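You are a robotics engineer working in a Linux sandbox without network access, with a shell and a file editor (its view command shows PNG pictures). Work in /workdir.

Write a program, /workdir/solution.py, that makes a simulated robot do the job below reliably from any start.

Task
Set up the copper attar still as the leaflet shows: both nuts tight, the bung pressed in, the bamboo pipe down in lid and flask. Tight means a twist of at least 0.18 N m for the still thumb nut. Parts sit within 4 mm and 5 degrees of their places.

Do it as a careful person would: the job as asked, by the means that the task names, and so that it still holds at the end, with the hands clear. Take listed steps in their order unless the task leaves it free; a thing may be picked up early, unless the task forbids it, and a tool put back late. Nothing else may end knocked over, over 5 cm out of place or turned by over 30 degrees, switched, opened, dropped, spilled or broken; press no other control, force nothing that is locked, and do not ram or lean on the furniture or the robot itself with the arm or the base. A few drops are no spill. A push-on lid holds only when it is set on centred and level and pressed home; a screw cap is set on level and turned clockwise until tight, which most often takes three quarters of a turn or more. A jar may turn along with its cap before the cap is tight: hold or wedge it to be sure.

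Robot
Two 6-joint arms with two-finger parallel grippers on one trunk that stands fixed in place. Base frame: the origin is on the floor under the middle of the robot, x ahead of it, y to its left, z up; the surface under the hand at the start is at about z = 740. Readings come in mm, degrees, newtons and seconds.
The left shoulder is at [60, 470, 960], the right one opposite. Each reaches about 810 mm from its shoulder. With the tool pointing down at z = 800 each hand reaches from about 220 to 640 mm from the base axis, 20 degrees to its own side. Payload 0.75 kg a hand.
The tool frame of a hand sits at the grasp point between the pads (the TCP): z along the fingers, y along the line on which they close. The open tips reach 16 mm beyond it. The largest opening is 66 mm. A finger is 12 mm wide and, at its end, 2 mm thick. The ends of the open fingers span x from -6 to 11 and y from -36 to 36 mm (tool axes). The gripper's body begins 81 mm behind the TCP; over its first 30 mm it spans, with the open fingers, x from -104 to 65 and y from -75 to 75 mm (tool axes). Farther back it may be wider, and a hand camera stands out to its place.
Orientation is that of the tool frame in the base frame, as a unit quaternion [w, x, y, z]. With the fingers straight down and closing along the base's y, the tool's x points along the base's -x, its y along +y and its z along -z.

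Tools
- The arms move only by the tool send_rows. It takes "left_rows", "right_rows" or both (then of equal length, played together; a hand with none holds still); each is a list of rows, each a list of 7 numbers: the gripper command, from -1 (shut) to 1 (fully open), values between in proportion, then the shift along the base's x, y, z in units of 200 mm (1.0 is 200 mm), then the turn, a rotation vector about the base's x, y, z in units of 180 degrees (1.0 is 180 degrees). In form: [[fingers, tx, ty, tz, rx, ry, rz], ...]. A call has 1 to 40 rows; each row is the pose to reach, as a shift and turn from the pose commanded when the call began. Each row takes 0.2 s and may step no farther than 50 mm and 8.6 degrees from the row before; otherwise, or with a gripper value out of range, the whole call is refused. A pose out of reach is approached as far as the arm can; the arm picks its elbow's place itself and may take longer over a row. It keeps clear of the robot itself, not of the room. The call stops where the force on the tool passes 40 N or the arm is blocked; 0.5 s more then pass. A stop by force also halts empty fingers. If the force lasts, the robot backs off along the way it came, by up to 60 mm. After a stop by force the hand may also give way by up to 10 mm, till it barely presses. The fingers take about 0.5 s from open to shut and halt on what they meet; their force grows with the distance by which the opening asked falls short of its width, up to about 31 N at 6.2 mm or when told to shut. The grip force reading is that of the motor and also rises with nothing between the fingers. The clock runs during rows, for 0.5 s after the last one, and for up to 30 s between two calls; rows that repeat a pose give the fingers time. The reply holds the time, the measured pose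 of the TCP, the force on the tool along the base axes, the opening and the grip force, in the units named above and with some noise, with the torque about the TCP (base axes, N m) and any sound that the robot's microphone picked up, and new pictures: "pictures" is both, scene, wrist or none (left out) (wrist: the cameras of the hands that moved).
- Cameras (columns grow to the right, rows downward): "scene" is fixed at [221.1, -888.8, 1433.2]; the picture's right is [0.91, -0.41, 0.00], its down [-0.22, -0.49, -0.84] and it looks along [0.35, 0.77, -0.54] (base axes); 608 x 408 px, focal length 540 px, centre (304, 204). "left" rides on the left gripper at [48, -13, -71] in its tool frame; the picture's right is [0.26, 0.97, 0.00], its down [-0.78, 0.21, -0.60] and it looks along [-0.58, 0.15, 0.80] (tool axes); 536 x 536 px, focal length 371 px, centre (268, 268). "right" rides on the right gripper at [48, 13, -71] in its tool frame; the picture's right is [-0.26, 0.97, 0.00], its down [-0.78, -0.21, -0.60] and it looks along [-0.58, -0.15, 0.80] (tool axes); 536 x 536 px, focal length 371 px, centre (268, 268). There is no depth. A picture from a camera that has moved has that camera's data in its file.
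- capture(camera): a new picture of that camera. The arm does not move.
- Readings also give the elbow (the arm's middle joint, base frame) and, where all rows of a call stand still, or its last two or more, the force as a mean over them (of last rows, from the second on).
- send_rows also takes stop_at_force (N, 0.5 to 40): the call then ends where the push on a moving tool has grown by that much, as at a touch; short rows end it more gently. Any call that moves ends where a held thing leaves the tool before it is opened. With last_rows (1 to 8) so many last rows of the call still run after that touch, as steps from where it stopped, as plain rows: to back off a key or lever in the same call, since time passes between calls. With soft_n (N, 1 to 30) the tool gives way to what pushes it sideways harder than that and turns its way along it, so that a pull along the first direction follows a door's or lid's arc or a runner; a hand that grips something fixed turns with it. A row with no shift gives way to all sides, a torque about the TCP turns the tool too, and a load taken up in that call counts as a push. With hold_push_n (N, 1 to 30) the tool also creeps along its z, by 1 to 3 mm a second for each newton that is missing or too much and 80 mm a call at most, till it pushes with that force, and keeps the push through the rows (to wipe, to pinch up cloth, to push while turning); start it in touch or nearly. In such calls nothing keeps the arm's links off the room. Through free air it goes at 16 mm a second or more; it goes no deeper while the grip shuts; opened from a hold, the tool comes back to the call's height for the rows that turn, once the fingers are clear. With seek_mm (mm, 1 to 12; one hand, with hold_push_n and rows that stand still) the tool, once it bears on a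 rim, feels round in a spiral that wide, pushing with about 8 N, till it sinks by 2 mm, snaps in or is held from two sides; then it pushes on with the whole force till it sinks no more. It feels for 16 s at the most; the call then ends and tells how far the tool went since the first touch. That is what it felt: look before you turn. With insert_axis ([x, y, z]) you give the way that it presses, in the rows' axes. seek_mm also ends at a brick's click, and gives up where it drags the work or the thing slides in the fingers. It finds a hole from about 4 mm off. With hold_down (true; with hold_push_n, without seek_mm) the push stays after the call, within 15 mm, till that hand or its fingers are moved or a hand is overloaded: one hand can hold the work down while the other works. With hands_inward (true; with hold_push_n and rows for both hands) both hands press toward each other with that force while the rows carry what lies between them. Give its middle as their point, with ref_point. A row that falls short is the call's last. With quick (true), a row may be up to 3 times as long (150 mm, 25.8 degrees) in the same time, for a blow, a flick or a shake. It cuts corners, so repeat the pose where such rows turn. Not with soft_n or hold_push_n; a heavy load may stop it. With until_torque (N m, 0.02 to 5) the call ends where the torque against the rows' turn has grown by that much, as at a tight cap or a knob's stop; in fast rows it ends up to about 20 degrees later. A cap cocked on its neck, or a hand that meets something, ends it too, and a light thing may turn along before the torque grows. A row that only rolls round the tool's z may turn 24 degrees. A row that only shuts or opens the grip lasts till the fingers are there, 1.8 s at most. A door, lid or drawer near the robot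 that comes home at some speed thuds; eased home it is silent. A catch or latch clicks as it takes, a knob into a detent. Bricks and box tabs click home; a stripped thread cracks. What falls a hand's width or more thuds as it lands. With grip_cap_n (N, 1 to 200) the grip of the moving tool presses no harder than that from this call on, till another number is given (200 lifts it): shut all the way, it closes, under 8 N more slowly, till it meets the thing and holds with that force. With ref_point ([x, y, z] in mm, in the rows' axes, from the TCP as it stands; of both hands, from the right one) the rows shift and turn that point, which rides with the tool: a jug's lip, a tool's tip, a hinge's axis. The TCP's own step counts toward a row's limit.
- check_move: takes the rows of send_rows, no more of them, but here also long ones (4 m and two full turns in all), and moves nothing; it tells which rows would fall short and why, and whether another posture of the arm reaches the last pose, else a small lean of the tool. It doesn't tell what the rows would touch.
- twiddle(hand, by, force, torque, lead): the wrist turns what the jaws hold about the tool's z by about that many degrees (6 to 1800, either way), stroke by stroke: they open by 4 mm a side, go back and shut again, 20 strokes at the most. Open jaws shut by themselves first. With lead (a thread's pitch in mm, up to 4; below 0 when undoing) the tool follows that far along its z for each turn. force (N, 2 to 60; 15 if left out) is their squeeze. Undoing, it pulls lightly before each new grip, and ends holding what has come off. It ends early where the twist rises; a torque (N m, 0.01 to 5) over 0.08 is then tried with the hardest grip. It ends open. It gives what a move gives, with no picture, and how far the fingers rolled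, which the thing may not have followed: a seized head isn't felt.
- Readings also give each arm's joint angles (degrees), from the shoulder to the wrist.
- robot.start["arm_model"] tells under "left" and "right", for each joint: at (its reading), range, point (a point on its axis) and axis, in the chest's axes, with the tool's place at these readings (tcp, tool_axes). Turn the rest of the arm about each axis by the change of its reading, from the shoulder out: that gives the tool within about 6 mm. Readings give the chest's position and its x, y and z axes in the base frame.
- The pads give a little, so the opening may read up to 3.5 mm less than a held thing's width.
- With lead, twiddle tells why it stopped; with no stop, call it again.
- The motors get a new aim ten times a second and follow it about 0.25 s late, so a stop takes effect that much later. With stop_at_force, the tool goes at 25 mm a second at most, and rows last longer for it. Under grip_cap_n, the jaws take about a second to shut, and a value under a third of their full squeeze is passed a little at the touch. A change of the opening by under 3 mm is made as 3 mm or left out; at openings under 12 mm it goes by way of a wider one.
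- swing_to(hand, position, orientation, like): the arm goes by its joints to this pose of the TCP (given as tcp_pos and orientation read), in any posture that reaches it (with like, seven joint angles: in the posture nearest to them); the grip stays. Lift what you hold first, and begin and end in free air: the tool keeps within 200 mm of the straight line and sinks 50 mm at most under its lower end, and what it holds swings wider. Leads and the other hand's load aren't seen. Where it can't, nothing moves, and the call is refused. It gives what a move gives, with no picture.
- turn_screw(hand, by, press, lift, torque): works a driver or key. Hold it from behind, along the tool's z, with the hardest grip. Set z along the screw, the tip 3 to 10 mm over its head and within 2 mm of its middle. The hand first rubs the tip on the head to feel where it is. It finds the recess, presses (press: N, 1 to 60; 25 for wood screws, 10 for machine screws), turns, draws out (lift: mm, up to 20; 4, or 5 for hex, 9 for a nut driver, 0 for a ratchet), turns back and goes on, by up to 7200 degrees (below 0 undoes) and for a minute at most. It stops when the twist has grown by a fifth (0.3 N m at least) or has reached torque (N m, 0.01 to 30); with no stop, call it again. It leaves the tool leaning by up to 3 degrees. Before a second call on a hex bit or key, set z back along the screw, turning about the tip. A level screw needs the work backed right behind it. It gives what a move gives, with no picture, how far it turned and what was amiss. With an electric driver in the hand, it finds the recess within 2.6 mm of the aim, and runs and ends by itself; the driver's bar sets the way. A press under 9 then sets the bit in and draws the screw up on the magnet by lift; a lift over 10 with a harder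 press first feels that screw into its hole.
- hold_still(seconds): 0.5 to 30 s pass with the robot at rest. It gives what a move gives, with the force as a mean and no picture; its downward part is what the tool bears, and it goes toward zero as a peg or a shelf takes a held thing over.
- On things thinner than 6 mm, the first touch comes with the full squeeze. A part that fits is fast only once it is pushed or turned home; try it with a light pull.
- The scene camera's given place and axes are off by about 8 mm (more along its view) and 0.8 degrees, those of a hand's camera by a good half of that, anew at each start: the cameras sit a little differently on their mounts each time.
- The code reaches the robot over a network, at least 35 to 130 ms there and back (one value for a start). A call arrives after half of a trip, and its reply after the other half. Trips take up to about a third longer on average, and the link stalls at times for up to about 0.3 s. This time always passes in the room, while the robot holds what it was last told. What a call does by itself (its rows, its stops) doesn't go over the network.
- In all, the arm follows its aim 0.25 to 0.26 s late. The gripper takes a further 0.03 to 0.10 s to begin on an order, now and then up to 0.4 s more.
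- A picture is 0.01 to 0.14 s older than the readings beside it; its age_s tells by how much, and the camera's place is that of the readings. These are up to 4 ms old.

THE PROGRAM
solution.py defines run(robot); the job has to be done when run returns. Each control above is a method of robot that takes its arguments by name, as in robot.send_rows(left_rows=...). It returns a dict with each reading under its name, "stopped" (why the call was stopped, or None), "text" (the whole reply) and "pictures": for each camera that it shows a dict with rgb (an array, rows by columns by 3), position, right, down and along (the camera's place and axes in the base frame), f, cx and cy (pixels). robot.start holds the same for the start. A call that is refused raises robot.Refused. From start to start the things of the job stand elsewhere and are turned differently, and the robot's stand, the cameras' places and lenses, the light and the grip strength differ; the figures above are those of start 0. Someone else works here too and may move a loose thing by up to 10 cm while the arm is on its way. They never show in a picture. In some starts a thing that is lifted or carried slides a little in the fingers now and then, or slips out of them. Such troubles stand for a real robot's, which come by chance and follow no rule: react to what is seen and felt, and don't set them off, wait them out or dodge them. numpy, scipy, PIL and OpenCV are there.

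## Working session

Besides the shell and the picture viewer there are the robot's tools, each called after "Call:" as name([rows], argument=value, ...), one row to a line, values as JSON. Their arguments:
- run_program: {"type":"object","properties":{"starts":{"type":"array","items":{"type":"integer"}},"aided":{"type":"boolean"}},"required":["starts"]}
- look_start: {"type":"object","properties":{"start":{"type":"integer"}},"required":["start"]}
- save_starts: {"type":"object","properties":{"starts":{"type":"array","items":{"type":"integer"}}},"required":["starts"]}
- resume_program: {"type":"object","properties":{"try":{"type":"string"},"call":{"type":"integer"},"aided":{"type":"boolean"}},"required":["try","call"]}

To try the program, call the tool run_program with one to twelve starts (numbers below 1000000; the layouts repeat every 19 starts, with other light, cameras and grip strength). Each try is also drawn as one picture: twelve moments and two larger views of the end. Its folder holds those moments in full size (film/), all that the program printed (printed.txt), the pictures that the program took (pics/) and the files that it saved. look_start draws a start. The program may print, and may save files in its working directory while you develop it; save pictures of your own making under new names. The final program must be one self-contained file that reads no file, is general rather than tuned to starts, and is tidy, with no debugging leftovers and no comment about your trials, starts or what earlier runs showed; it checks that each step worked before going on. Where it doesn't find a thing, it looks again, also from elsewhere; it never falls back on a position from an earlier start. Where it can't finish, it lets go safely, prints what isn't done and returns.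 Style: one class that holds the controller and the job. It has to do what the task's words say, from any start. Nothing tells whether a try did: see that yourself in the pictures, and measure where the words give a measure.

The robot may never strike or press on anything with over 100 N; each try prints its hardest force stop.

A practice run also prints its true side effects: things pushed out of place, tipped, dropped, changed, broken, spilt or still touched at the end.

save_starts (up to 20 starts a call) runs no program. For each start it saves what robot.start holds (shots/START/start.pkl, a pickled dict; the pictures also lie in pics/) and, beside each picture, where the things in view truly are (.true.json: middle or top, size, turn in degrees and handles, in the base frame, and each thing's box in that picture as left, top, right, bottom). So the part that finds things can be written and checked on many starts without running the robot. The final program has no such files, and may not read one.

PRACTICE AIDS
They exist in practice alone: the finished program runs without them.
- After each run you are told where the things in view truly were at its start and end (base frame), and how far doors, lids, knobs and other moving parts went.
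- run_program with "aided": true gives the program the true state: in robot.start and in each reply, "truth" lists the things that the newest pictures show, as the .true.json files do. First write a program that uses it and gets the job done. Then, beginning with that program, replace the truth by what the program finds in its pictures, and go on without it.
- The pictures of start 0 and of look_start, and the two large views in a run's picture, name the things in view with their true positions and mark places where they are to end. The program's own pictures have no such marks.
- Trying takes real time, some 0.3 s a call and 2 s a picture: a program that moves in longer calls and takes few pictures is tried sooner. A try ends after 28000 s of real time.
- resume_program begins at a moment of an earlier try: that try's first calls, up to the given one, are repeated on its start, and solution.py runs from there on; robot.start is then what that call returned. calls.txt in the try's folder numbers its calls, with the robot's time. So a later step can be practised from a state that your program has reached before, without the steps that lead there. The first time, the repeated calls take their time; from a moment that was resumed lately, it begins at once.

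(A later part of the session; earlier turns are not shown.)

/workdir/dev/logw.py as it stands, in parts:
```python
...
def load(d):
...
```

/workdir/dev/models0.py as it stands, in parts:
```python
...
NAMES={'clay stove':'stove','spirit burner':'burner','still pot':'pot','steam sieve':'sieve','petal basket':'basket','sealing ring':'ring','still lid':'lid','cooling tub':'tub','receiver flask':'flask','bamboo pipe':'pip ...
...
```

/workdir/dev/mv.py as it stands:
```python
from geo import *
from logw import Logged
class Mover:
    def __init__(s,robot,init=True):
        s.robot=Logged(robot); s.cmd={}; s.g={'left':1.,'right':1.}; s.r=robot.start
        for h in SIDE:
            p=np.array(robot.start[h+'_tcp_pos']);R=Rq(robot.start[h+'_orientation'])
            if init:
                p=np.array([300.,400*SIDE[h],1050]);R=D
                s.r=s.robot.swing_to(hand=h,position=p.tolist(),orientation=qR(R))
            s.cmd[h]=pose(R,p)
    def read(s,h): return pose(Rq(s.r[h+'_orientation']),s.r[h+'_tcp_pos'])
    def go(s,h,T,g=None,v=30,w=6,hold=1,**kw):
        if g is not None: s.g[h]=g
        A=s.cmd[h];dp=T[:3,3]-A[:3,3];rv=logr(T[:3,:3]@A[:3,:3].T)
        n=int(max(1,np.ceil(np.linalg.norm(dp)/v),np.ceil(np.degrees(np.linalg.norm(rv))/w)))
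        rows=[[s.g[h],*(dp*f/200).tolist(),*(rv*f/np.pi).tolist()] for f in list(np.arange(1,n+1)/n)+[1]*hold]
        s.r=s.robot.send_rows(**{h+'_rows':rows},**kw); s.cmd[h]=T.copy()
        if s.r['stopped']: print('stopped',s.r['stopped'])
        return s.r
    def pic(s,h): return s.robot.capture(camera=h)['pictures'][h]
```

```bash
cd /workdir; cat dev/models0.py dev/logw.py dev/mont.py solution.py
```

```text
from geo import *
DIM=dict(
 stove=dict(x0=-85,x1=93,ro=74,ri=63,pz=10,nw=11,nd=10,bi=24,bo=27,bh=4,ti=53,to=58,th=6),
 burner=dict(h=18,nr=8,nh=28,wr=3,c=2),
 pot=dict(rb=58,r0=48,z1=12,z2=58,z3=80,rn=48,ri=45,f0=86,f1=89,rc=48,ct=95,sx=74,sr=3,ew=10,e0=85,e1=89,lw=9,lx=78,l0=44,l1=48),
 sieve=dict(z0=14,z1=16,sr=5,zt=85,rt=2.5),
 basket=dict(rb=38,h=42,ri=38,to=9.5,ti=6.5,pz=33),
 ring=dict(ri=50),
 lid=dict(z0=0,z1=3,rd=48,r2=40,z2=14,r3=25,z3=24,zs=29,so=12,si=10,hx=74,aw=11.5,al=86,bw=10,bl=85,ah=4.5,bh=4,e0=0,e1=3,cy=0),
 tub=dict(rb=50,ri=57.5,fz=3,si=28,so=31,sh=8),
 flask=dict(r0=26,r1=38,z1=15,z2=35,r3=38,z3=58,z4=82,rn=16,lr=19,lz=121,ri=13.5),
 bung=dict(r0=12.5,r1=13.5,z1=12,ri=10),
 nut=dict(ri=3.2),
 pipe=dict(hx=89,za=109,zb=85,fa=55,r=8),
 rack=dict(h=8,pw=17,hb=30),
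 pegs=dict(h=10,px=28,pr=2.5))
def tube(ri,ro,z0,z1,**k): return lathe([(ri,z0),(ro,z0),(ro,z1),(ri,z1)],**k)
def build(n,dim=None,ref=None):
    d=NS(**(dim or DIM[n]));S=lambda *a,**k: shape(*a,ref=ref,**k)
    if n=='stove': return S([tube(d.ri,d.ro,d.pz,95,at=(d.x0,0,0)),tube(d.bi,d.bo,d.pz,d.pz+d.bh,at=(d.x0,0,0)),tube(d.ti,d.to,d.pz,d.pz+d.th,at=(d.x1,0,0))],[(-170,170,-85,85,0,d.pz)],[(d.x0-d.nw,d.x0+d.nw,d.ri-1,d.ro-1,95-d.nd,95),(d.x0-d.nw,d.x0+d.nw,1-d.ro,1-d.ri,95-d.nd,95)])
    if n=='burner': return S([lathe([(0,0),(22,0),(22,d.h-d.c),(22-d.c,d.h),(d.nr,d.h),(d.nr,d.nh),(d.wr,d.nh),(d.wr,34),(0,34)],step=1.5)])
    if n=='pot': return S([lathe([(0,0),(d.r0,0),(d.rb,d.z1),(d.rb,d.z2),(d.rn,d.z3),(d.rn,d.f0),(62,d.f0),(62,d.f1),(d.rc,d.f1),(d.rc,d.ct),(d.ri,d.ct),(d.ri,d.z3),(d.rb-2,d.z2),(d.rb-2,d.z1),(d.r0-2,2),(0,2)])]+[tube(0,d.sr,d.e1,121,at=(0,s*d.sx,0),step=1.5) for s in(1,-1)],[(-d.ew,d.ew,61,84,d.e0,d.e1),(-d.ew,d.ew,-84,-61,d.e0,d.e1),(-d.lw,d.lw,57,d.lx,d.l0,d.l1),(-d.lw,d.lw,-d.lx,-57,d.l0,d.l1)])
    if n=='sieve': return S([lathe([(0,d.z0),(42,d.z0),(42,d.z1),(d.sr,d.z1),(d.sr,d.zt),(d.rt,91),(0,91)],step=2)])
    if n=='basket': return S([lathe([(d.ti,0),(d.rb,0),(40,d.h),(d.ri,d.h),(d.ri-.3,d.pz),(d.to,d.pz),(d.to,60),(d.ti,60)],step=2)])
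    if n=='ring': return S([tube(d.ri,61,0,8)])
    if n=='lid': return S([lathe([(d.si,d.z0),(62,d.z0),(62,d.z1),(d.rd,d.z1),(d.r2,d.z2),(d.r3,d.z3),(d.so,d.zs),(d.so,52),(d.si,52)],at=(0,d.cy,0)),tube(d.ah,d.ah+.01,d.e1-.01,d.e1+.01,at=(0,d.cy+d.hx,0),step=1.5),tube(d.bh,d.bh+.01,d.e1-.01,d.e1+.01,at=(0,d.cy-d.hx,0),step=1.5)],[(-d.aw,d.aw,d.cy+61,d.cy+d.al,d.e0,d.e1),(-d.bw,d.bw,d.cy-d.bl,d.cy-61,d.e0,d.e1)])
    if n=='tub': return S([lathe([(0,0),(d.rb,0),(60,64),(d.ri,64),(d.rb-2.5,d.fz),(d.so,d.fz),(d.so,d.sh),(d.si,d.sh),(d.si,d.fz),(0,d.fz)])])
    if n=='flask': return S([lathe([(0,0),(d.r0,0),(d.r1,d.z1),(42,d.z2),(d.r3,d.z3),(d.rn,d.z4),(d.rn,d.lz),(d.lr,d.lz),(d.lr,125),(d.ri,125),(d.ri,d.z4),(0,d.z4)],step=2)])
    if n=='bung': return S([lathe([(d.ri,0),(d.r0,0),(d.r1,d.z1),(17,d.z1),(17,24),(d.ri,24)],step=1.5)])
    if n=='nut': return S([tube(d.ri,13,0,16,step=1.2)])
    if n=='pipe':
        a=np.degrees(np.arctan2(2*d.hx,d.zb-d.za));ln=np.hypot(2*d.hx,d.zb-d.za)
        return S([tube(0,d.r,d.fa,d.za,at=(-d.hx,0,0)),tube(0,d.r,0,d.zb,at=(d.hx,0,0)),tube(0,d.r,0,ln,at=(-d.hx,0,d.za),R=Ry(a))])
    if n=='rack': return S([],[(-110,110,-25,25,0,d.h),(-89-d.pw,-89+d.pw,-d.pw,d.pw,d.h,84),(89-d.pw,89+d.pw,-d.pw,d.pw,d.h,d.hb)])
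    if n=='pegs': return S([tube(0,d.pr,d.h,20,at=(s*d.px,0,0)) for s in (1,-1)],[(-50,50,-22,22,0,d.h)])
NAMES={'clay stove':'stove','spirit burner':'burner','still pot':'pot','steam sieve':'sieve','petal basket':'basket','sealing ring':'ring','still lid':'lid','cooling tub':'tub','receiver flask':'flask','bamboo pipe':'pipe','still thumb nut':'nut','cork bung':'bung','nut holder':'pegs','pipe holder':'rack'}
def truth(start):
    import json
    out={}
    for c in ('scene','left','right'):
        for t in json.load(open(f'/workdir/shots/{start%19}/pics/000_{c}.true.json'))['things']:
            if t['name'] not in NAMES: continue
            n=NAMES[t['name']];T=pose(Rz(t['yaw']),[*t['centre'][:2],t['foot_top_z'][0]])
            if n=='nut' and 'nut' in out and np.abs(out['nut']-T).max()>2: n='nut2'
            out[n]=T
    return out
def kind(n): return n.rstrip('2')
def overlay(rgb,things,C,K,sc=2,mask=None):
    im=cv2.resize(rgb[...,::-1],None,fx=sc,fy=sc,interpolation=cv2.INTER_CUBIC)
    for n,(s,T) in things.items():
        i,P,_,con=visible(things,n,C,K,rgb.shape,mask)
        for (u,v),c in zip((proj(K,app(inv(C)@T,P))+.5)*sc-.5,con): cv2.circle(im,(int(round(u*8)),int(round(v*8))),6,(0,255,0) if c else (255,255,0),-1,cv2.LINE_AA,3)
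    return im
import pickle, os, numpy as np
class Logged:
    """dev wrapper: logs all calls and replies (pictures without pixels) to log.pkl"""
    def __init__(s,robot):
        s._r=robot; s.start=robot.start; s.Refused=robot.Refused; s.n=0
        s._f=open('log.pkl','wb'); s._put('start',{},robot.start)
    def _put(s,name,kw,r):
        r=dict(r)
        if r.get('pictures'):
            import cv2
            r['pictures']={k:{a:(b if a!='rgb' else cv2.imencode('.png',b[...,::-1],[cv2.IMWRITE_PNG_COMPRESSION,1])[1]) for a,b in v.items()} for k,v in r['pictures'].items()}
        pickle.dump((s.n,name,kw,r),s._f); s._f.flush()
    def __getattr__(s,name):
        f=getattr(s._r,name)
        def g(**kw):
            r=f(**kw)
            if name!='check_move': s.n+=1
            s._put(name,kw,r); return r
        return g
def load(d):
    import cv2,glob
    if isinstance(d,int): d=glob.glob('/workdir/runs/%03d_*'%d)[0]
    out=[]
    with open(d+'/log.pkl','rb') as f:
        while True:
            try: e=pickle.load(f)
            except EOFError: break
            for v in (e[3].get('pictures') or {}).values(): v['rgb']=np.ascontiguousarray(cv2.imdecode(v['rgb'],1)[...,::-1])
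            out.append(e)
    return out
import sys,cv2,numpy as np
def mont(ims,out,cols=3,scale=1.0,labels=None):
    ims=[cv2.imread(i) if isinstance(i,str) else i for i in ims]
    ims=[cv2.resize(i,None,fx=scale,fy=scale,interpolation=cv2.INTER_CUBIC if scale>1 else cv2.INTER_AREA) for i in ims]
    h=max(i.shape[0] for i in ims);w=max(i.shape[1] for i in ims)
    cols=min(cols,len(ims))
    M=np.zeros((h*((len(ims)+cols-1)//cols),w*cols,3),np.uint8)
    for k,i in enumerate(ims):
        i=i.copy()
        if labels: cv2.putText(i,str(labels[k]),(3,14),0,0.5,(0,255,255),1)
        M[h*(k//cols):h*(k//cols)+i.shape[0],w*(k%cols):w*(k%cols)+i.shape[1]]=i
    cv2.imwrite(out,M)
if __name__=='__main__':
    f=sys.argv[3:]
    mont(f,'/workdir/v/m.png',int(sys.argv[1]),float(sys.argv[2]),[x.split('/')[-1][:-4] for x in f])
import sys; sys.path.insert(0,'/workdir/dev')
from mv import *
def sagf(q):
    s=np.sin(np.radians([q[1]+11.3,q[1]+q[2],q[1]+q[2]+q[4]]))
    return np.array([0,-.5+s@[.93,1.08,.42],.63,0,.3*s[2],0]),np.array([.25,.44+.46*s[0],.5,.15,.15,.4])
def run(robot):
    m=Mover(robot); rng=np.random.default_rng(2); h='left'
    I=lambda T:ik(h,T[:3,3],T[:3,:3])[0]
    def F(q): p,R=fk(h,q);return pose(R,p)
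    def send(us):
        A=m.cmd[h];rows=[]
        for u in us:
            T=F(u);rows.append([1,*((T[:3,3]-A[:3,3])/200).tolist(),*(logr(T[:3,:3]@A[:3,:3].T)/np.pi).tolist()])
        m.r=m.robot.send_rows(left_rows=rows);m.cmd[h]=T
    def track(qs):
        q=I(m.read(h));s=np.zeros(6);us=[]
        for n in qs:
            s=np.clip(s+(n-q)/.15,-1,1);q=n;a,d=sagf(q);us.append(q-a+d*s)
        send(us+us[-1:])
    for mode in 'ABCD':
      for r,t in ((480,0),(600,15),(690,38)):
        G=pose(Ry(-t)@Rz(20)@D,[60+r,470+rng.uniform(-20,20),900]);m.go(h,pose(None,[0,0,30])@G)
        c=np.zeros(3);out=[]
        for it in range(7):
            T=pose(None,c)@G
            if mode=='A': track([I(pose(None,[0,0,z])@T) for z in (8,12,12,8,4,2,0)])
            if mode=='B':
                q=I(T);a,d=sagf(q);n=18
                send([q-a+d*2.2*max(0,1-i/n)*np.cos(2*np.pi*i/4)*[1,1,-1,1,1,1] for i in range(n+1)])
            if mode=='C':
                q=I(T);a,d=sagf(q);s=np.array([1,1,-1,1,1,1]);off=s*[.5,1,.6,.6,.6,.8]
                send([q-a-off-d*s]*3+[q-a-off*f+d*s for f in (.75,.5,.25,0,0)])
            if mode=='D':
                q=I(G)
                if it==0: track([q])
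                else:
                    qn=I(m.read(h));u=I(m.cmd[h]);e=q-qn;a,d=sagf(q);s=np.sign(e)
                    send([np.where(abs(e)<[.03,.04,.06,.08,.08,.2],u,s*np.maximum(s*(u+.8*e),s*(q-a)+d*.7))]*2)
            e=m.read(h)[:3,3]-G[:3,3];c-=e*(.8 if it==0 else .4);out.append('%.1f,%.1f,%.1f'%tuple(e))
        print(mode,r,' | '.join(out))
```

View /workdir/start0/pics/000_scene.png

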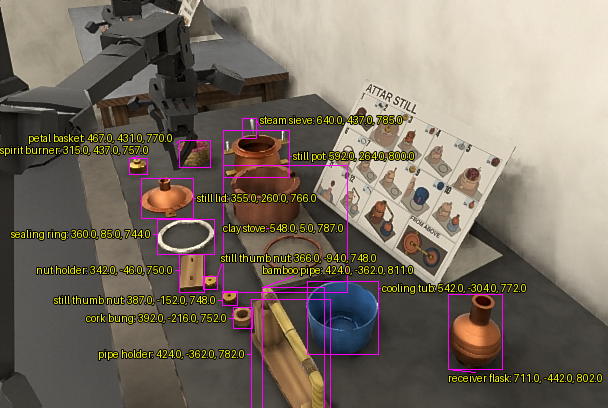

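```bash
cd /workdir; cat dev/ba2.py dev/t8.py dev/mv.py; cat shots/0/pics/000_scene.true.json | head -c 2500; echo; ls shots/0 shots/0/pics runs/006_start0
```

```text
from ba import *
def bundle(V,TR,DM,Ls,fixed=()):
    V=[v for v in V if v.good>250]
    keys=[(n,k) for n in DM for k in DM[n] if (n,k) not in fixed];ix={k:j for j,k in enumerate(keys)};N=len(keys)
    for st in TR:
        for n in TR[st]: ix[st,n]=N;N+=3
    T0={st:truth(st) for st in TR}
    for L in Ls:
        SH={n:build(n,DM[n]) for n in DM};SD={(n,k):build(n,{**DM[n],k:DM[n][k]+.05},SH[n]) for n,k in keys}
        H=np.zeros((N,N));b=np.zeros(N);keep=[];allr=[]
        for v in V:
            v.img=prep(v.rgb);things={n:(SH[kind(n)],T) for n,T in TR[v.st].items()};g=gather(things,v,L);del v.img
            A=PRI.copy();a=PRI@camprior(v);B=np.zeros((6,N))
            for o in g:
                Go=o.G@o.W[:3,:3];eye=inv(o.W)[:3,3];ks=[k for k in keys if k[0]==kind(o.n)]
                J=np.column_stack([Go[:,0],Go[:,1],np.cross(o.P,Go)[:,2]]+[((outline(SD[k],eye)[0][o.i]-o.P)*Go).sum(1)/.05 for k in ks])
                idx=[ix[v.st,o.n]+j for j in range(3)]+[ix[k] for k in ks];Jc=camJ(o);w=o.w/L**2
                H[np.ix_(idx,idx)]+=J.T@(J*w[:,None]);b[idx]+=J.T@(w*o.off);A+=Jc.T@(Jc*w[:,None]);a+=Jc.T@(w*o.off);B[:,idx]+=Jc.T@(J*w[:,None]);allr.append(o.off)
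            Ai=np.linalg.inv(A);H-=B.T@Ai@B;b-=B.T@Ai@a;keep.append((Ai,a,B));v.H=A
        H[range(len(keys)),range(len(keys))]+=1
        for st in TR:
            for n,T in TR[st].items():
                E=inv(T)@T0[st][n];j=ix[st,n];p=np.array([1/.3**2,1/.3**2,1/.005**2])*4;H[range(j,j+3),range(j,j+3)]+=p;b[j:j+3]+=p*[E[0,3],E[1,3],logr(E[:3,:3])[2]]
        x=np.linalg.solve(H,b)
        for v,(Ai,a,B) in zip(V,keep): v.C=upd(v.C,Ai@(a-B@x))
        for n,k in keys: DM[n][k]+=1.3*x[ix[n,k]]
        for st in TR:
            for n in TR[st]: j=ix[st,n];TR[st][n]=TR[st][n]@pose(rotv([0,0,x[j+2]]),[x[j],x[j+1],0])
        print(L,np.median(abs(np.concatenate(allr))).round(3),flush=True)
    for n in DM: print(n,' '.join('%s=%.1f'%kv for kv in DM[n].items()))
def show(V,TR,DM,names,per=3,size=400,cols=4):
    SH={n:build(n,DM[n]) for n in DM};ims=[]
    for n in names:
        c=[]
        for v in V:
            if v.good<250 or n not in TR[v.st]: continue
            s=SH[n];X=app(inv(v.C)@TR[v.st][n],s.P);uv=proj(v.K,X);ok=(uv>0).all(1)&(uv<535).all(1)&(X[:,2]>20);ok[ok]=~v.mask[uv[ok,1].astype(int),uv[ok,0].astype(int)]
            e=app(inv(TR[v.st][n]),v.C[:3,3])-s.mid
            c.append((ok.mean()**4/np.linalg.norm(e),unit(e),v,uv))
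        c.sort(key=lambda a:-a[0]);ch=[]
        for a in c:
            if all(a[1]@b[1]<.95 for b in ch) and len(ch)<per: ch.append(a)
        for _,_,v,uv in ch:
            uv=uv.clip(0,535);m=(uv.max(0)+uv.min(0))/2;w=np.ptp(uv,axis=0).max()*1.12;sc=size/w
            A=np.array([[-sc,0,size/2+sc*m[0]],[0,-sc,size/2+sc*m[1]]]);im=cv2.warpAffine(v.rgb[...,::-1],A,(size,size),flags=cv2.INTER_CUBIC)
            things={k:(SH[kind(k)],T) for k,T in TR[v.st].items()}
            for k in [n]+(['rack'] if n=='pipe' else []):
              i,P,_,con=visible(things,k,v.C,v.K,(536,536),v.mask)
              for (x,y),cc in zip(proj(v.K,app(inv(v.C)@TR[v.st][k],P))@A[:,:2].T+A[:,2],con): cv2.circle(im,(int(x*8),int(y*8)),5,(0,255,0) if cc else (255,255,0),-1,16,3)
            ims.append(im)
    mont(ims,'../v/m.png',cols)
if __name__=='__main__':
    V,TR,DM=pickle.load(open('ba.pkl','rb'))
    bundle(V,TR,DM,(8,6,6,5,4,4,3,3,2,2))
    pickle.dump((V,TR,DM),open('ba2.pkl','wb'))
    show(V,TR,DM,['pot','lid','pipe'],3,520,3)
import ba,ba2
from ba2 import *
from scipy.optimize import least_squares
def levers(h,q):
    a=np.radians([q[1]+11.3,q[1]+q[2],q[1]+q[2]+q[4]]);s=np.sin(a)
    return np.array([.55*s[0]+.35*s[1]+.1*s[2],.78*s[1]+.22*s[2],s[2]])
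def model(h,q,x):
    q=q+x[:6];q[[1,2,4]]+=x[18:21]*levers(h,q)
    p,R=fk(h,q);S=pose(None,shoulder(h))
    return S@pose(rotv(np.radians(x[9:12])),x[6:9])@inv(S)@pose(R,p)@pose(rotv(np.radians(x[15:18])),x[12:15])
def smooth(V):
  sig=[3]*6+[3,3,1]+[.05]*3+[.7]*3+[.2]*3+[.3]*3
  for st in (0,14,10,3):
    for h in SIDE:
        al=[v for v in V if v.st==st and v.h==h];vs=[v for v in al if v.good>400]
        for v in al:
            if not hasattr(v,'qq'): B=v.C0@inv(v.M);v.qq=ik(h,B[:3,3],B[:3,:3])[0]
        for v in vs: v.U=np.linalg.cholesky(np.linalg.inv(np.linalg.inv(v.H)*30+np.diag([.1**2]*3+[.0005**2]*3))).T
        def errs(x):
            E=[inv(v.C)@model(h,v.qq,x)@v.M for v in vs];return [np.r_[e[:3,3],logr(e[:3,:3])] for e in E]
        f=lambda x:np.r_[np.concatenate([v.U@e for v,e in zip(vs,errs(x))]),x/sig]
        o=least_squares(f,least_squares(f,np.zeros(21),x_scale=sig).x,loss='cauchy',x_scale=sig)
        print(st,h,round(o.cost,1),len(vs),' '.join('%.2f'%a for a in o.x[np.r_[:9,12:21]]))
        for v in al: v.Cm=model(h,v.qq,o.x)@v.M
if __name__=='__main__':
    V,TR,DM=pickle.load(open('ba2.pkl','rb'));V=[v for v in V if v.st!=6];del TR[6]
    DM['stove'].update(bh=4,ti=54,to=60,th=6,pz=14);DM['pot'].update(rc=48.5);DM['pipe'].update(za=109,zb=75)
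    for it in range(2):
        smooth(V)
        for v in V: v.C=v.C0=v.Cm;v.good=max(v.good,300)
        PRI[:]=np.diag([1/.5**2]*3+[1/.002**2]*3)
        bundle(V,TR,DM,(3,3,2,2,2),fixed=[('stove','pz')])
    smooth(V)
    for v in V: v.C=v.Cm
    pickle.dump((V,TR,DM),open('ba3.pkl','wb'))
from geo import *
from logw import Logged
class Mover:
    def __init__(s,robot,init=True):
        s.robot=Logged(robot); s.cmd={}; s.g={'left':1.,'right':1.}; s.r=robot.start
        for h in SIDE:
            p=np.array(robot.start[h+'_tcp_pos']);R=Rq(robot.start[h+'_orientation'])
            if init:
                p=np.array([300.,400*SIDE[h],1050]);R=D
                s.r=s.robot.swing_to(hand=h,position=p.tolist(),orientation=qR(R))
            s.cmd[h]=pose(R,p)
    def read(s,h): return pose(Rq(s.r[h+'_orientation']),s.r[h+'_tcp_pos'])
    def go(s,h,T,g=None,v=30,w=6,hold=1,**kw):
        if g is not None: s.g[h]=g
        A=s.cmd[h];dp=T[:3,3]-A[:3,3];rv=logr(T[:3,:3]@A[:3,:3].T)
        n=int(max(1,np.ceil(np.linalg.norm(dp)/v),np.ceil(np.degrees(np.linalg.norm(rv))/w)))
        rows=[[s.g[h],*(dp*f/200).tolist(),*(rv*f/np.pi).tolist()] for f in list(np.arange(1,n+1)/n)+[1]*hold]
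        s.r=s.robot.send_rows(**{h+'_rows':rows},**kw); s.cmd[h]=T.copy()
        if s.r['stopped']: print('stopped',s.r['stopped'])
        return s.r
    def pic(s,h): return s.robot.capture(camera=h)['pictures'][h]
{"time_s": 0.0, "things": [{"name": "clay stove", "centre": [548.0, 5.0, 787.0], "size": [340.0, 170.0, 95.0], "yaw": -93.0, "tilt": 0, "foot_top_z": [740.0, 835.0], "box": [223, 165, 347, 292]}, {"name": "spirit burner", "centre": [315.0, 437.0, 757.0], "size": [44.0, 44.0, 34.0], "yaw": -21.0, "tilt": 0, "foot_top_z": [740.0, 774.0], "box": [129, 158, 147, 174]}, {"name": "still pot", "centre": [592.0, 264.0, 800.0], "size": [124.0, 168.0, 121.0], "yaw": -90.0, "tilt": 0, "foot_top_z": [740.0, 861.0], "box": [223, 130, 289, 177]}, {"name": "steam sieve", "centre": [640.0, 437.0, 785.0], "size": [84.0, 84.0, 91.0], "yaw": 104.0, "tilt": 0, "foot_top_z": [740.0, 831.0], "box": [242, 118, 256, 138]}, {"name": "petal basket", "centre": [467.0, 431.0, 770.0], "size": [80.0, 80.0, 60.0], "yaw": -102.0, "tilt": 0, "foot_top_z": [740.0, 800.0], "box": [179, 140, 210, 167]}, {"name": "sealing ring", "centre": [360.0, 85.0, 744.0], "size": [122.0, 122.0, 8.0], "yaw": -90.0, "tilt": 0, "foot_top_z": [740.0, 748.0], "box": [157, 219, 214, 254]}, {"name": "still lid", "centre": [355.0, 260.0, 766.0], "size": [124.0, 171.0, 52.0], "yaw": -5.0, "tilt": 0, "foot_top_z": [740.0, 792.0], "box": [141, 178, 193, 218]}, {"name": "cooling tub", "centre": [542.0, -304.0, 772.0], "size": [120.0, 120.0, 64.0], "yaw": -97.0, "tilt": 0, "foot_top_z": [740.0, 804.0], "box": [307, 281, 378, 354]}, {"name": "receiver flask", "centre": [711.0, -442.0, 802.0], "size": [84.0, 84.0, 125.0], "yaw": -157.0, "tilt": 0, "foot_top_z": [740.0, 865.0], "box": [448, 294, 502, 369]}, {"name": "bamboo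 pipe", "centre": [424.0, -362.0, 811.0], "size": [194.0, 16.0, 117.0], "yaw": -87.0, "tilt": 0, "foot_top_z": [752.0, 869.0], "box": [262, 287, 324, 408]}, {"name": "still thumb nut", "centre": [387.0, -152.0, 748.0], "size": [26.0, 26.0, 16.0], "yaw": 92.0, "tilt": 0, "foot_top_z": [740.0, 756.0], "box": [222, 291, 237, 305]}, {"name": "still thumb nut", "centre": [366.0, -94.0, 748.0], "size": [26.0, 26.0, 16.0], "yaw": 32.0, "tilt": 0, "foot_top_z": [740.0, 756.0], "box": [203, 276, 217, 289]}, {"name": "cork bung", "centre": [392.0, -216.0, 752.0], "size": [34.0, 34.0, 24.0], "yaw": -98.0, "tilt": 0, "foot_top_z": [740.0, 764.0], "box": [233, 307, 252, 328]}, {"name": "nut holder", "centre": [342.0, -46.0, 750.0], "size": [100.0, 44.0, 20.0], "yaw": -105.0, "tilt": 0, "foot_top_z": [740.0, 760.0], "box": [179, 254, 204, 292]}, {"name": "pipe holder", "centre": [424.0, -362.0, 782.0], "size": [220
runs/006_start0:
calls.txt
film
film.png
log.pkl
pics
printed.txt
solution.py

shots/0:
pics
start.pkl

shots/0/pics:
000_left.json
000_left.png
000_left.true.json
000_right.json
000_right.png
000_right.true.json
000_scene.json
000_scene.png
000_scene.true.json
```

```bash
cd /workdir; cat > dev/lay.py <<'E'
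import json,sys
sys.path.insert(0,'/workdir/dev')
from models0 import NAMES
for s in range(19):
    out={}
    for c in ('scene','left','right'):
        for t in json.load(open(f'/workdir/shots/{s}/pics/000_{c}.true.json'))['things']:
            n=NAMES.get(t['name'],t['name'][:7])
            k=(n,round(t['centre'][0]),round(t['centre'][1]))
            out[k]=t
    print(s,' '.join('%s(%d,%d%s)'%(*k,(',y%d'%t['yaw'] if k[0] in('stove','pot','lid','pipe','pegs') or 'leaf' in t['name'] else ',z%d'%t['centre'][2] if k[0]=='nut' else '')) for k,t in sorted(out.items()) if k[0]!='rack'))
E
python3 dev/lay.py
```

```text
0 basket(467,431) bung(392,-216) burner(315,437) flask(711,-442) lid(355,260,y-5) nut(366,-94,z748) nut(387,-152,z748) pegs(342,-46,y-105) pipe(424,-362,y-87) pot(592,264,y-90) ring(360,85) sieve(640,437) stove(548,5,y-93) tub(542,-304)
1 basket(567,529) bung(310,-118) burner(338,542) flask(709,-323) lid(365,338,y0) nut(354,203,z751) nut(393,-135,z748) pegs(360,-15,y-90) pipe(419,-293,y-90) pot(555,320,y-90) ring(361,136) sieve(761,342) stove(553,69,y-90) tub(534,-215)
2 basket(371,388) bung(576,-219) burner(251,492) flask(411,-452) lid(255,223,y-8) nut(239,-4,z748) nut(537,-151,z748) pegs(260,-115,y-90) pipe(277,-417,y-77) pot(447,209,y-100) ring(248,19) sieve(477,456) stove(416,-57,y-90) tub(429,-316)
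3 basket(555,525) bung(315,-217) burner(324,503) flask(693,-409) lid(375,318,y0) nut(378,207,z753) nut(397,-135,z748) pegs(360,-15,y-90) pipe(468,-329,y-112) pot(571,319,y-95) ring(360,135) sieve(755,395) stove(533,29,y-88) tub(616,-246)
4 basket(500,447) bung(450,-227) burner(287,463) flask(556,-401) lid(297,302,y0) nut(287,-248,z748) nut(317,79,z756) pegs(310,-15,y-90) pipe(358,-272,y-97) pot(493,318,y-95) ring(316,132) sieve(698,499) stove(498,46,y-91) tub(577,-233)
5 basket(488,406) bung(380,-143) burner(535,559) flask(563,-373) lid(348,348,y3) nut(298,111,z748) nut(415,95,z748) pegs(360,-15,y-90) pipe(433,-334,y-91) pot(641,342,y-92) ring(392,119) sieve(715,482) stove(571,69,y-93) tub(578,-208)
6 basket(417,494) bung(594,-166) burner(641,399) flask(485,-413) lid(321,293,y-8) nut(243,-255,z748) nut(245,-63,z760) pegs(262,-75,y-97) pipe(356,-366,y-78) pot(529,264,y-88) ring(292,93) sieve(541,402) stove(465,0,y-90) tub(556,-274)
7 basket(433,414) bung(372,-162) burner(293,401) flask(545,-472) lid(314,207,y-8) nut(305,-352,z748) nut(377,12,z756) pegs(310,-115,y-90) pipe(383,-391,y-89) pot(489,241,y-89) ring(323,23) sieve(610,376) stove(505,-35,y-88) tub(494,-318)
8 basket(665,368) bung(324,-346) burner(376,428) flask(560,-490) lid(341,240,y0) nut(382,56,z756) nut(637,-68,z748) pegs(360,-115,y-90) pipe(394,-392,y-92) pot(579,210,y-86) ring(339,27) sieve(467,360) stove(515,-50,y-90) tub(607,-325)
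9 basket(402,539) bung(259,-346) burner(261,470) flask(546,-423) lid(379,322,y6) nut(304,-167,z748) nut(599,-81,z748) pegs(310,-65,y-90) pipe(360,-321,y-87) pot(619,329,y174) ring(305,73) sieve(641,494) stove(465,0,y-90) tub(479,-286)
10 basket(473,422) bung(465,-270) burner(594,366) flask(576,-588) lid(364,243,y-5) nut(357,-30,z748) nut(375,-159,z760) pegs(381,-165,y-119) pipe(363,-364,y-77) pot(560,211,y-93) ring(357,-17) sieve(719,361) stove(541,-49,y-91) tub(642,-403)
11 basket(326,376) bung(251,-238) burner(268,477) flask(512,-523) leaflet(708,34,y-98) lid(275,218,y0) pegs(260,-115,y-90) pipe(391,-384,y-107) pot(482,221,y-91) ring(253,56) sieve(503,438) stove(430,-57,y-93) tub(551,-334)
12 basket(410,353) bung(284,-480) burner(301,352) flask(643,-532) lid(314,174,y13) nut(247,-185,z748) nut(315,-294,z748) pegs(310,-165,y-90) pipe(379,-458,y-82) pot(540,196,y-84) ring(303,-28) sieve(536,386) stove(474,-121,y-87) tub(657,-324)
13 basket(321,478) bung(301,-202) burner(433,389) flask(527,-453) lid(312,280,y-6) nut(272,-277,z748) nut(585,72,z748) pegs(310,-65,y-90) pipe(381,-360,y-66) pot(557,293,y180) ring(300,91) sieve(732,441) stove(465,0,y-90) tub(585,-281)
14 basket(486,493) bung(309,-160) burner(437,390) flask(582,-446) lid(322,261,y-2) nut(286,-225,z748) nut(326,108,z748) pegs(310,-65,y-90) pipe(332,-376,y-69) pot(512,269,y-92) ring(324,79) sieve(693,389) stove(519,-2,y-84) tub(562,-273)
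15 basket(472,541) bung(386,-124) burner(457,406) flask(490,-470) lid(300,302,y-1) nut(242,107,z751) nut(263,-131,z748) pegs(310,-65,y-90) pipe(384,-332,y-95) pot(538,269,y-91) ring(306,81) sieve(649,452) stove(526,7,y95) tub(555,-292)
16 basket(501,523) bung(373,-343) burner(314,450) flask(659,-377) lid(319,298,y-12) nut(238,112,z751) nut(246,-193,z748) pegs(310,-65,y-90) pipe(309,-324,y-92) pot(523,286,y92) ring(303,89) sieve(698,450) stove(475,-6,y-88) tub(488,-265)
17 basket(312,394) bung(412,-431) burner(210,352) flask(460,-564) leaflet(667,-11,y-94) lid(262,195,y11) nut(264,-361,z748) nut(410,-345,z748) pegs(260,-165,y-90) pipe(328,-440,y-94) pot(438,213,y-5) ring(256,4) sieve(442,413) stove(435,-110,y-89) tub(538,-406)
18 basket(521,484) bung(400,-136) burner(422,466) flask(604,-442) lid(425,306,y4) nut(350,19,z748) nut(533,-222,z748) pegs(410,-15,y-90) pipe(402,-293,y-73) pot(632,330,y-92) ring(401,129) sieve(761,488) stove(605,53,y-93) tub(680,-224)
```

```bash
cd /workdir; ls runs/006_start0/pics | head -80 | tr '\n' ' '; ls runs/003_start0/pics runs/004_start17/pics runs/005_start6/pics | grep png | tr '\n' ' '; ls v; cat runs/006_start0/solution.py
```

```text
000_left.json 000_left.png 000_right.json 000_right.png 000_scene.json 000_scene.png 005_left.json 005_left.png 007_left.json 007_left.png 009_left.json 009_left.png 012_left.json 012_left.png 014_left.json 014_left.png 017_left.json 017_left.png 019_left.json 019_left.png 022_left.json 022_left.png 024_left.json 024_left.png 026_left.json 026_left.png 029_left.json 029_left.png 032_left.json 032_left.png 035_left.json 035_left.png 037_left.json 037_left.png 040_left.json 040_left.png 042_left.json 042_left.png 045_left.json 045_left.png 047_left.json 047_left.png 049_left.json 049_left.png 052_left.json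 052_left.png 054_left.json 054_left.png 057_left.json 057_left.png 060_left.json 060_left.png 062_left.json 062_left.png 065_left.json 065_left.png 068_left.json 068_left.png 072_right.json 072_right.png 074_right.json 074_right.png 076_right.json 076_right.png 079_right.json 079_right.png 081_right.json 081_right.png 084_right.json 084_right.png 086_right.json 086_right.png 089_right.json 089_right.png 091_right.json 091_right.png 094_right.json 094_right.png 096_right.json 096_right.png 000_left.png 000_right.png 000_scene.png 002_left.png 004_right.png 000_left.png 000_right.png 000_scene.png 002_left.png 004_right.png 006_right.png 011_right.png 013_left.png 015_left.png 000_left.png 000_right.png 000_scene.png 006_left.png 011_left.png 018_left.png 024_left.png 030_left.png 036_left.png 042_left.png 049_left.png 055_left.png 061_left.png 067_left.png 073_left.png 081_right.png 088_right.png 094_right.png 100_right.png 106_right.png 111_right.png 119_right.png 125_right.png m.png
scenes0.png
scenes1.png
import sys; sys.path.insert(0,'/workdir/dev')
from mv import *
def run(robot):
    m=Mover(robot); rng=np.random.default_rng(int(robot.start['left_tcp_pos'][0]*10))
    for h in SIDE:
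        s=SIDE[h]
        T=pose(Ry(-70)@D,[560,470*s,1050])
        for g in (1,0.3,-0.4,-1):
            m.go(h,T,g=g,hold=4); m.pic(h)
        m.g[h]=1.
        n=0
        while n<22:
            az=-s*(-5+55*n/21+rng.uniform(-5,5)); r=rng.uniform(220,660); z=rng.uniform(905,1020); t=rng.uniform(-20,30); yaw=rng.uniform(-70,70)
            p=shoulder(h)+Rz(az)@[r,0,0];p[2]=z
            R=Rz(az)@Ry(-t)@Rz(yaw)@D
            q,d=ik(h,p,R)
            if d>598 or q[4]>120 or p[0]>570 or (r>500 and t>15 and n<12): continue
            m.go(h,pose(R,p),hold=2); m.pic(h); n+=1
        m.go(h,pose(D,[300,400*s,1050]))
    m.go('right',pose(D,[350,-130,1000]))
    m.go('left',pose(Rz(-60)@Ry(-50)@Rz(-15)@D,[240,80,1080])); m.pic('left')
    m.go('right',pose(Rz(100)@D,[350,-130,1000])); m.pic('left')
    m.go('right',pose(Rz(30)@D,[350,-130,1000])); m.pic('left')
```

Call:
look_start(start=15)

```text
time_s: 0.0
left_tcp_pos: [310.6, 171.4, 1047.1]
left_orientation: [-0.007, 0.0, 1.0, 0.009]
left_wrist_force: [-0.4, -0.3, 0.2]
left_torque: [-0.05, 0.03, -0.03]
left_finger_gap: 65.9
left_finger_force: 0.0
left_joint angles: [50.0, 6.8, 0.0, 84.0, 0.0, 90.5, 49.9]
left_elbow: [121.1, 398.0, 1251.0]
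right_tcp_pos: [334.2, -112.0, 1039.8]
right_orientation: [-0.006, -0.002, 1.0, -0.009]
right_wrist_force: [-1.0, 0.0, -0.2]
right_torque: [-0.03, -0.03, 0.03]
right_finger_gap: 65.9
right_finger_force: 0.1
right_joint angles: [52.5, 19.4, 0.0, 67.5, 0.0, 94.4, 52.3]
right_elbow: [155.0, -345.9, 1223.0]
chest position: [-0.1, 0.1, 959.9]
chest axes: [[1.0, -0.0002, 0.0], [0.0002, 1.0, 0.0], [0.0, 0.0, 1.0]]
pictures: runs/011_start15/pics/000_scene.png, runs/011_start15/pics/000_right.png, runs/011_start15/pics/000_left.png
```

```bash
cd /workdir; python3 dev/mont.py 3 1.0 runs/011_start15/pics/000_scene.png runs/006_start0/pics/019_left.png runs/006_start0/pics/042_left.png runs/006_start0/pics/062_left.png runs/006_start0/pics/086_right.png runs/006_start0/pics/096_right.png; cp v/m.png v/m1.png; python3 dev/mont.py 2 1.5 runs/004_start17/pics/006_right.png runs/004_start17/pics/011_right.png runs/004_start17/pics/013_left.png runs/004_start17/pics/015_left.png
```

```text
(no output)
```

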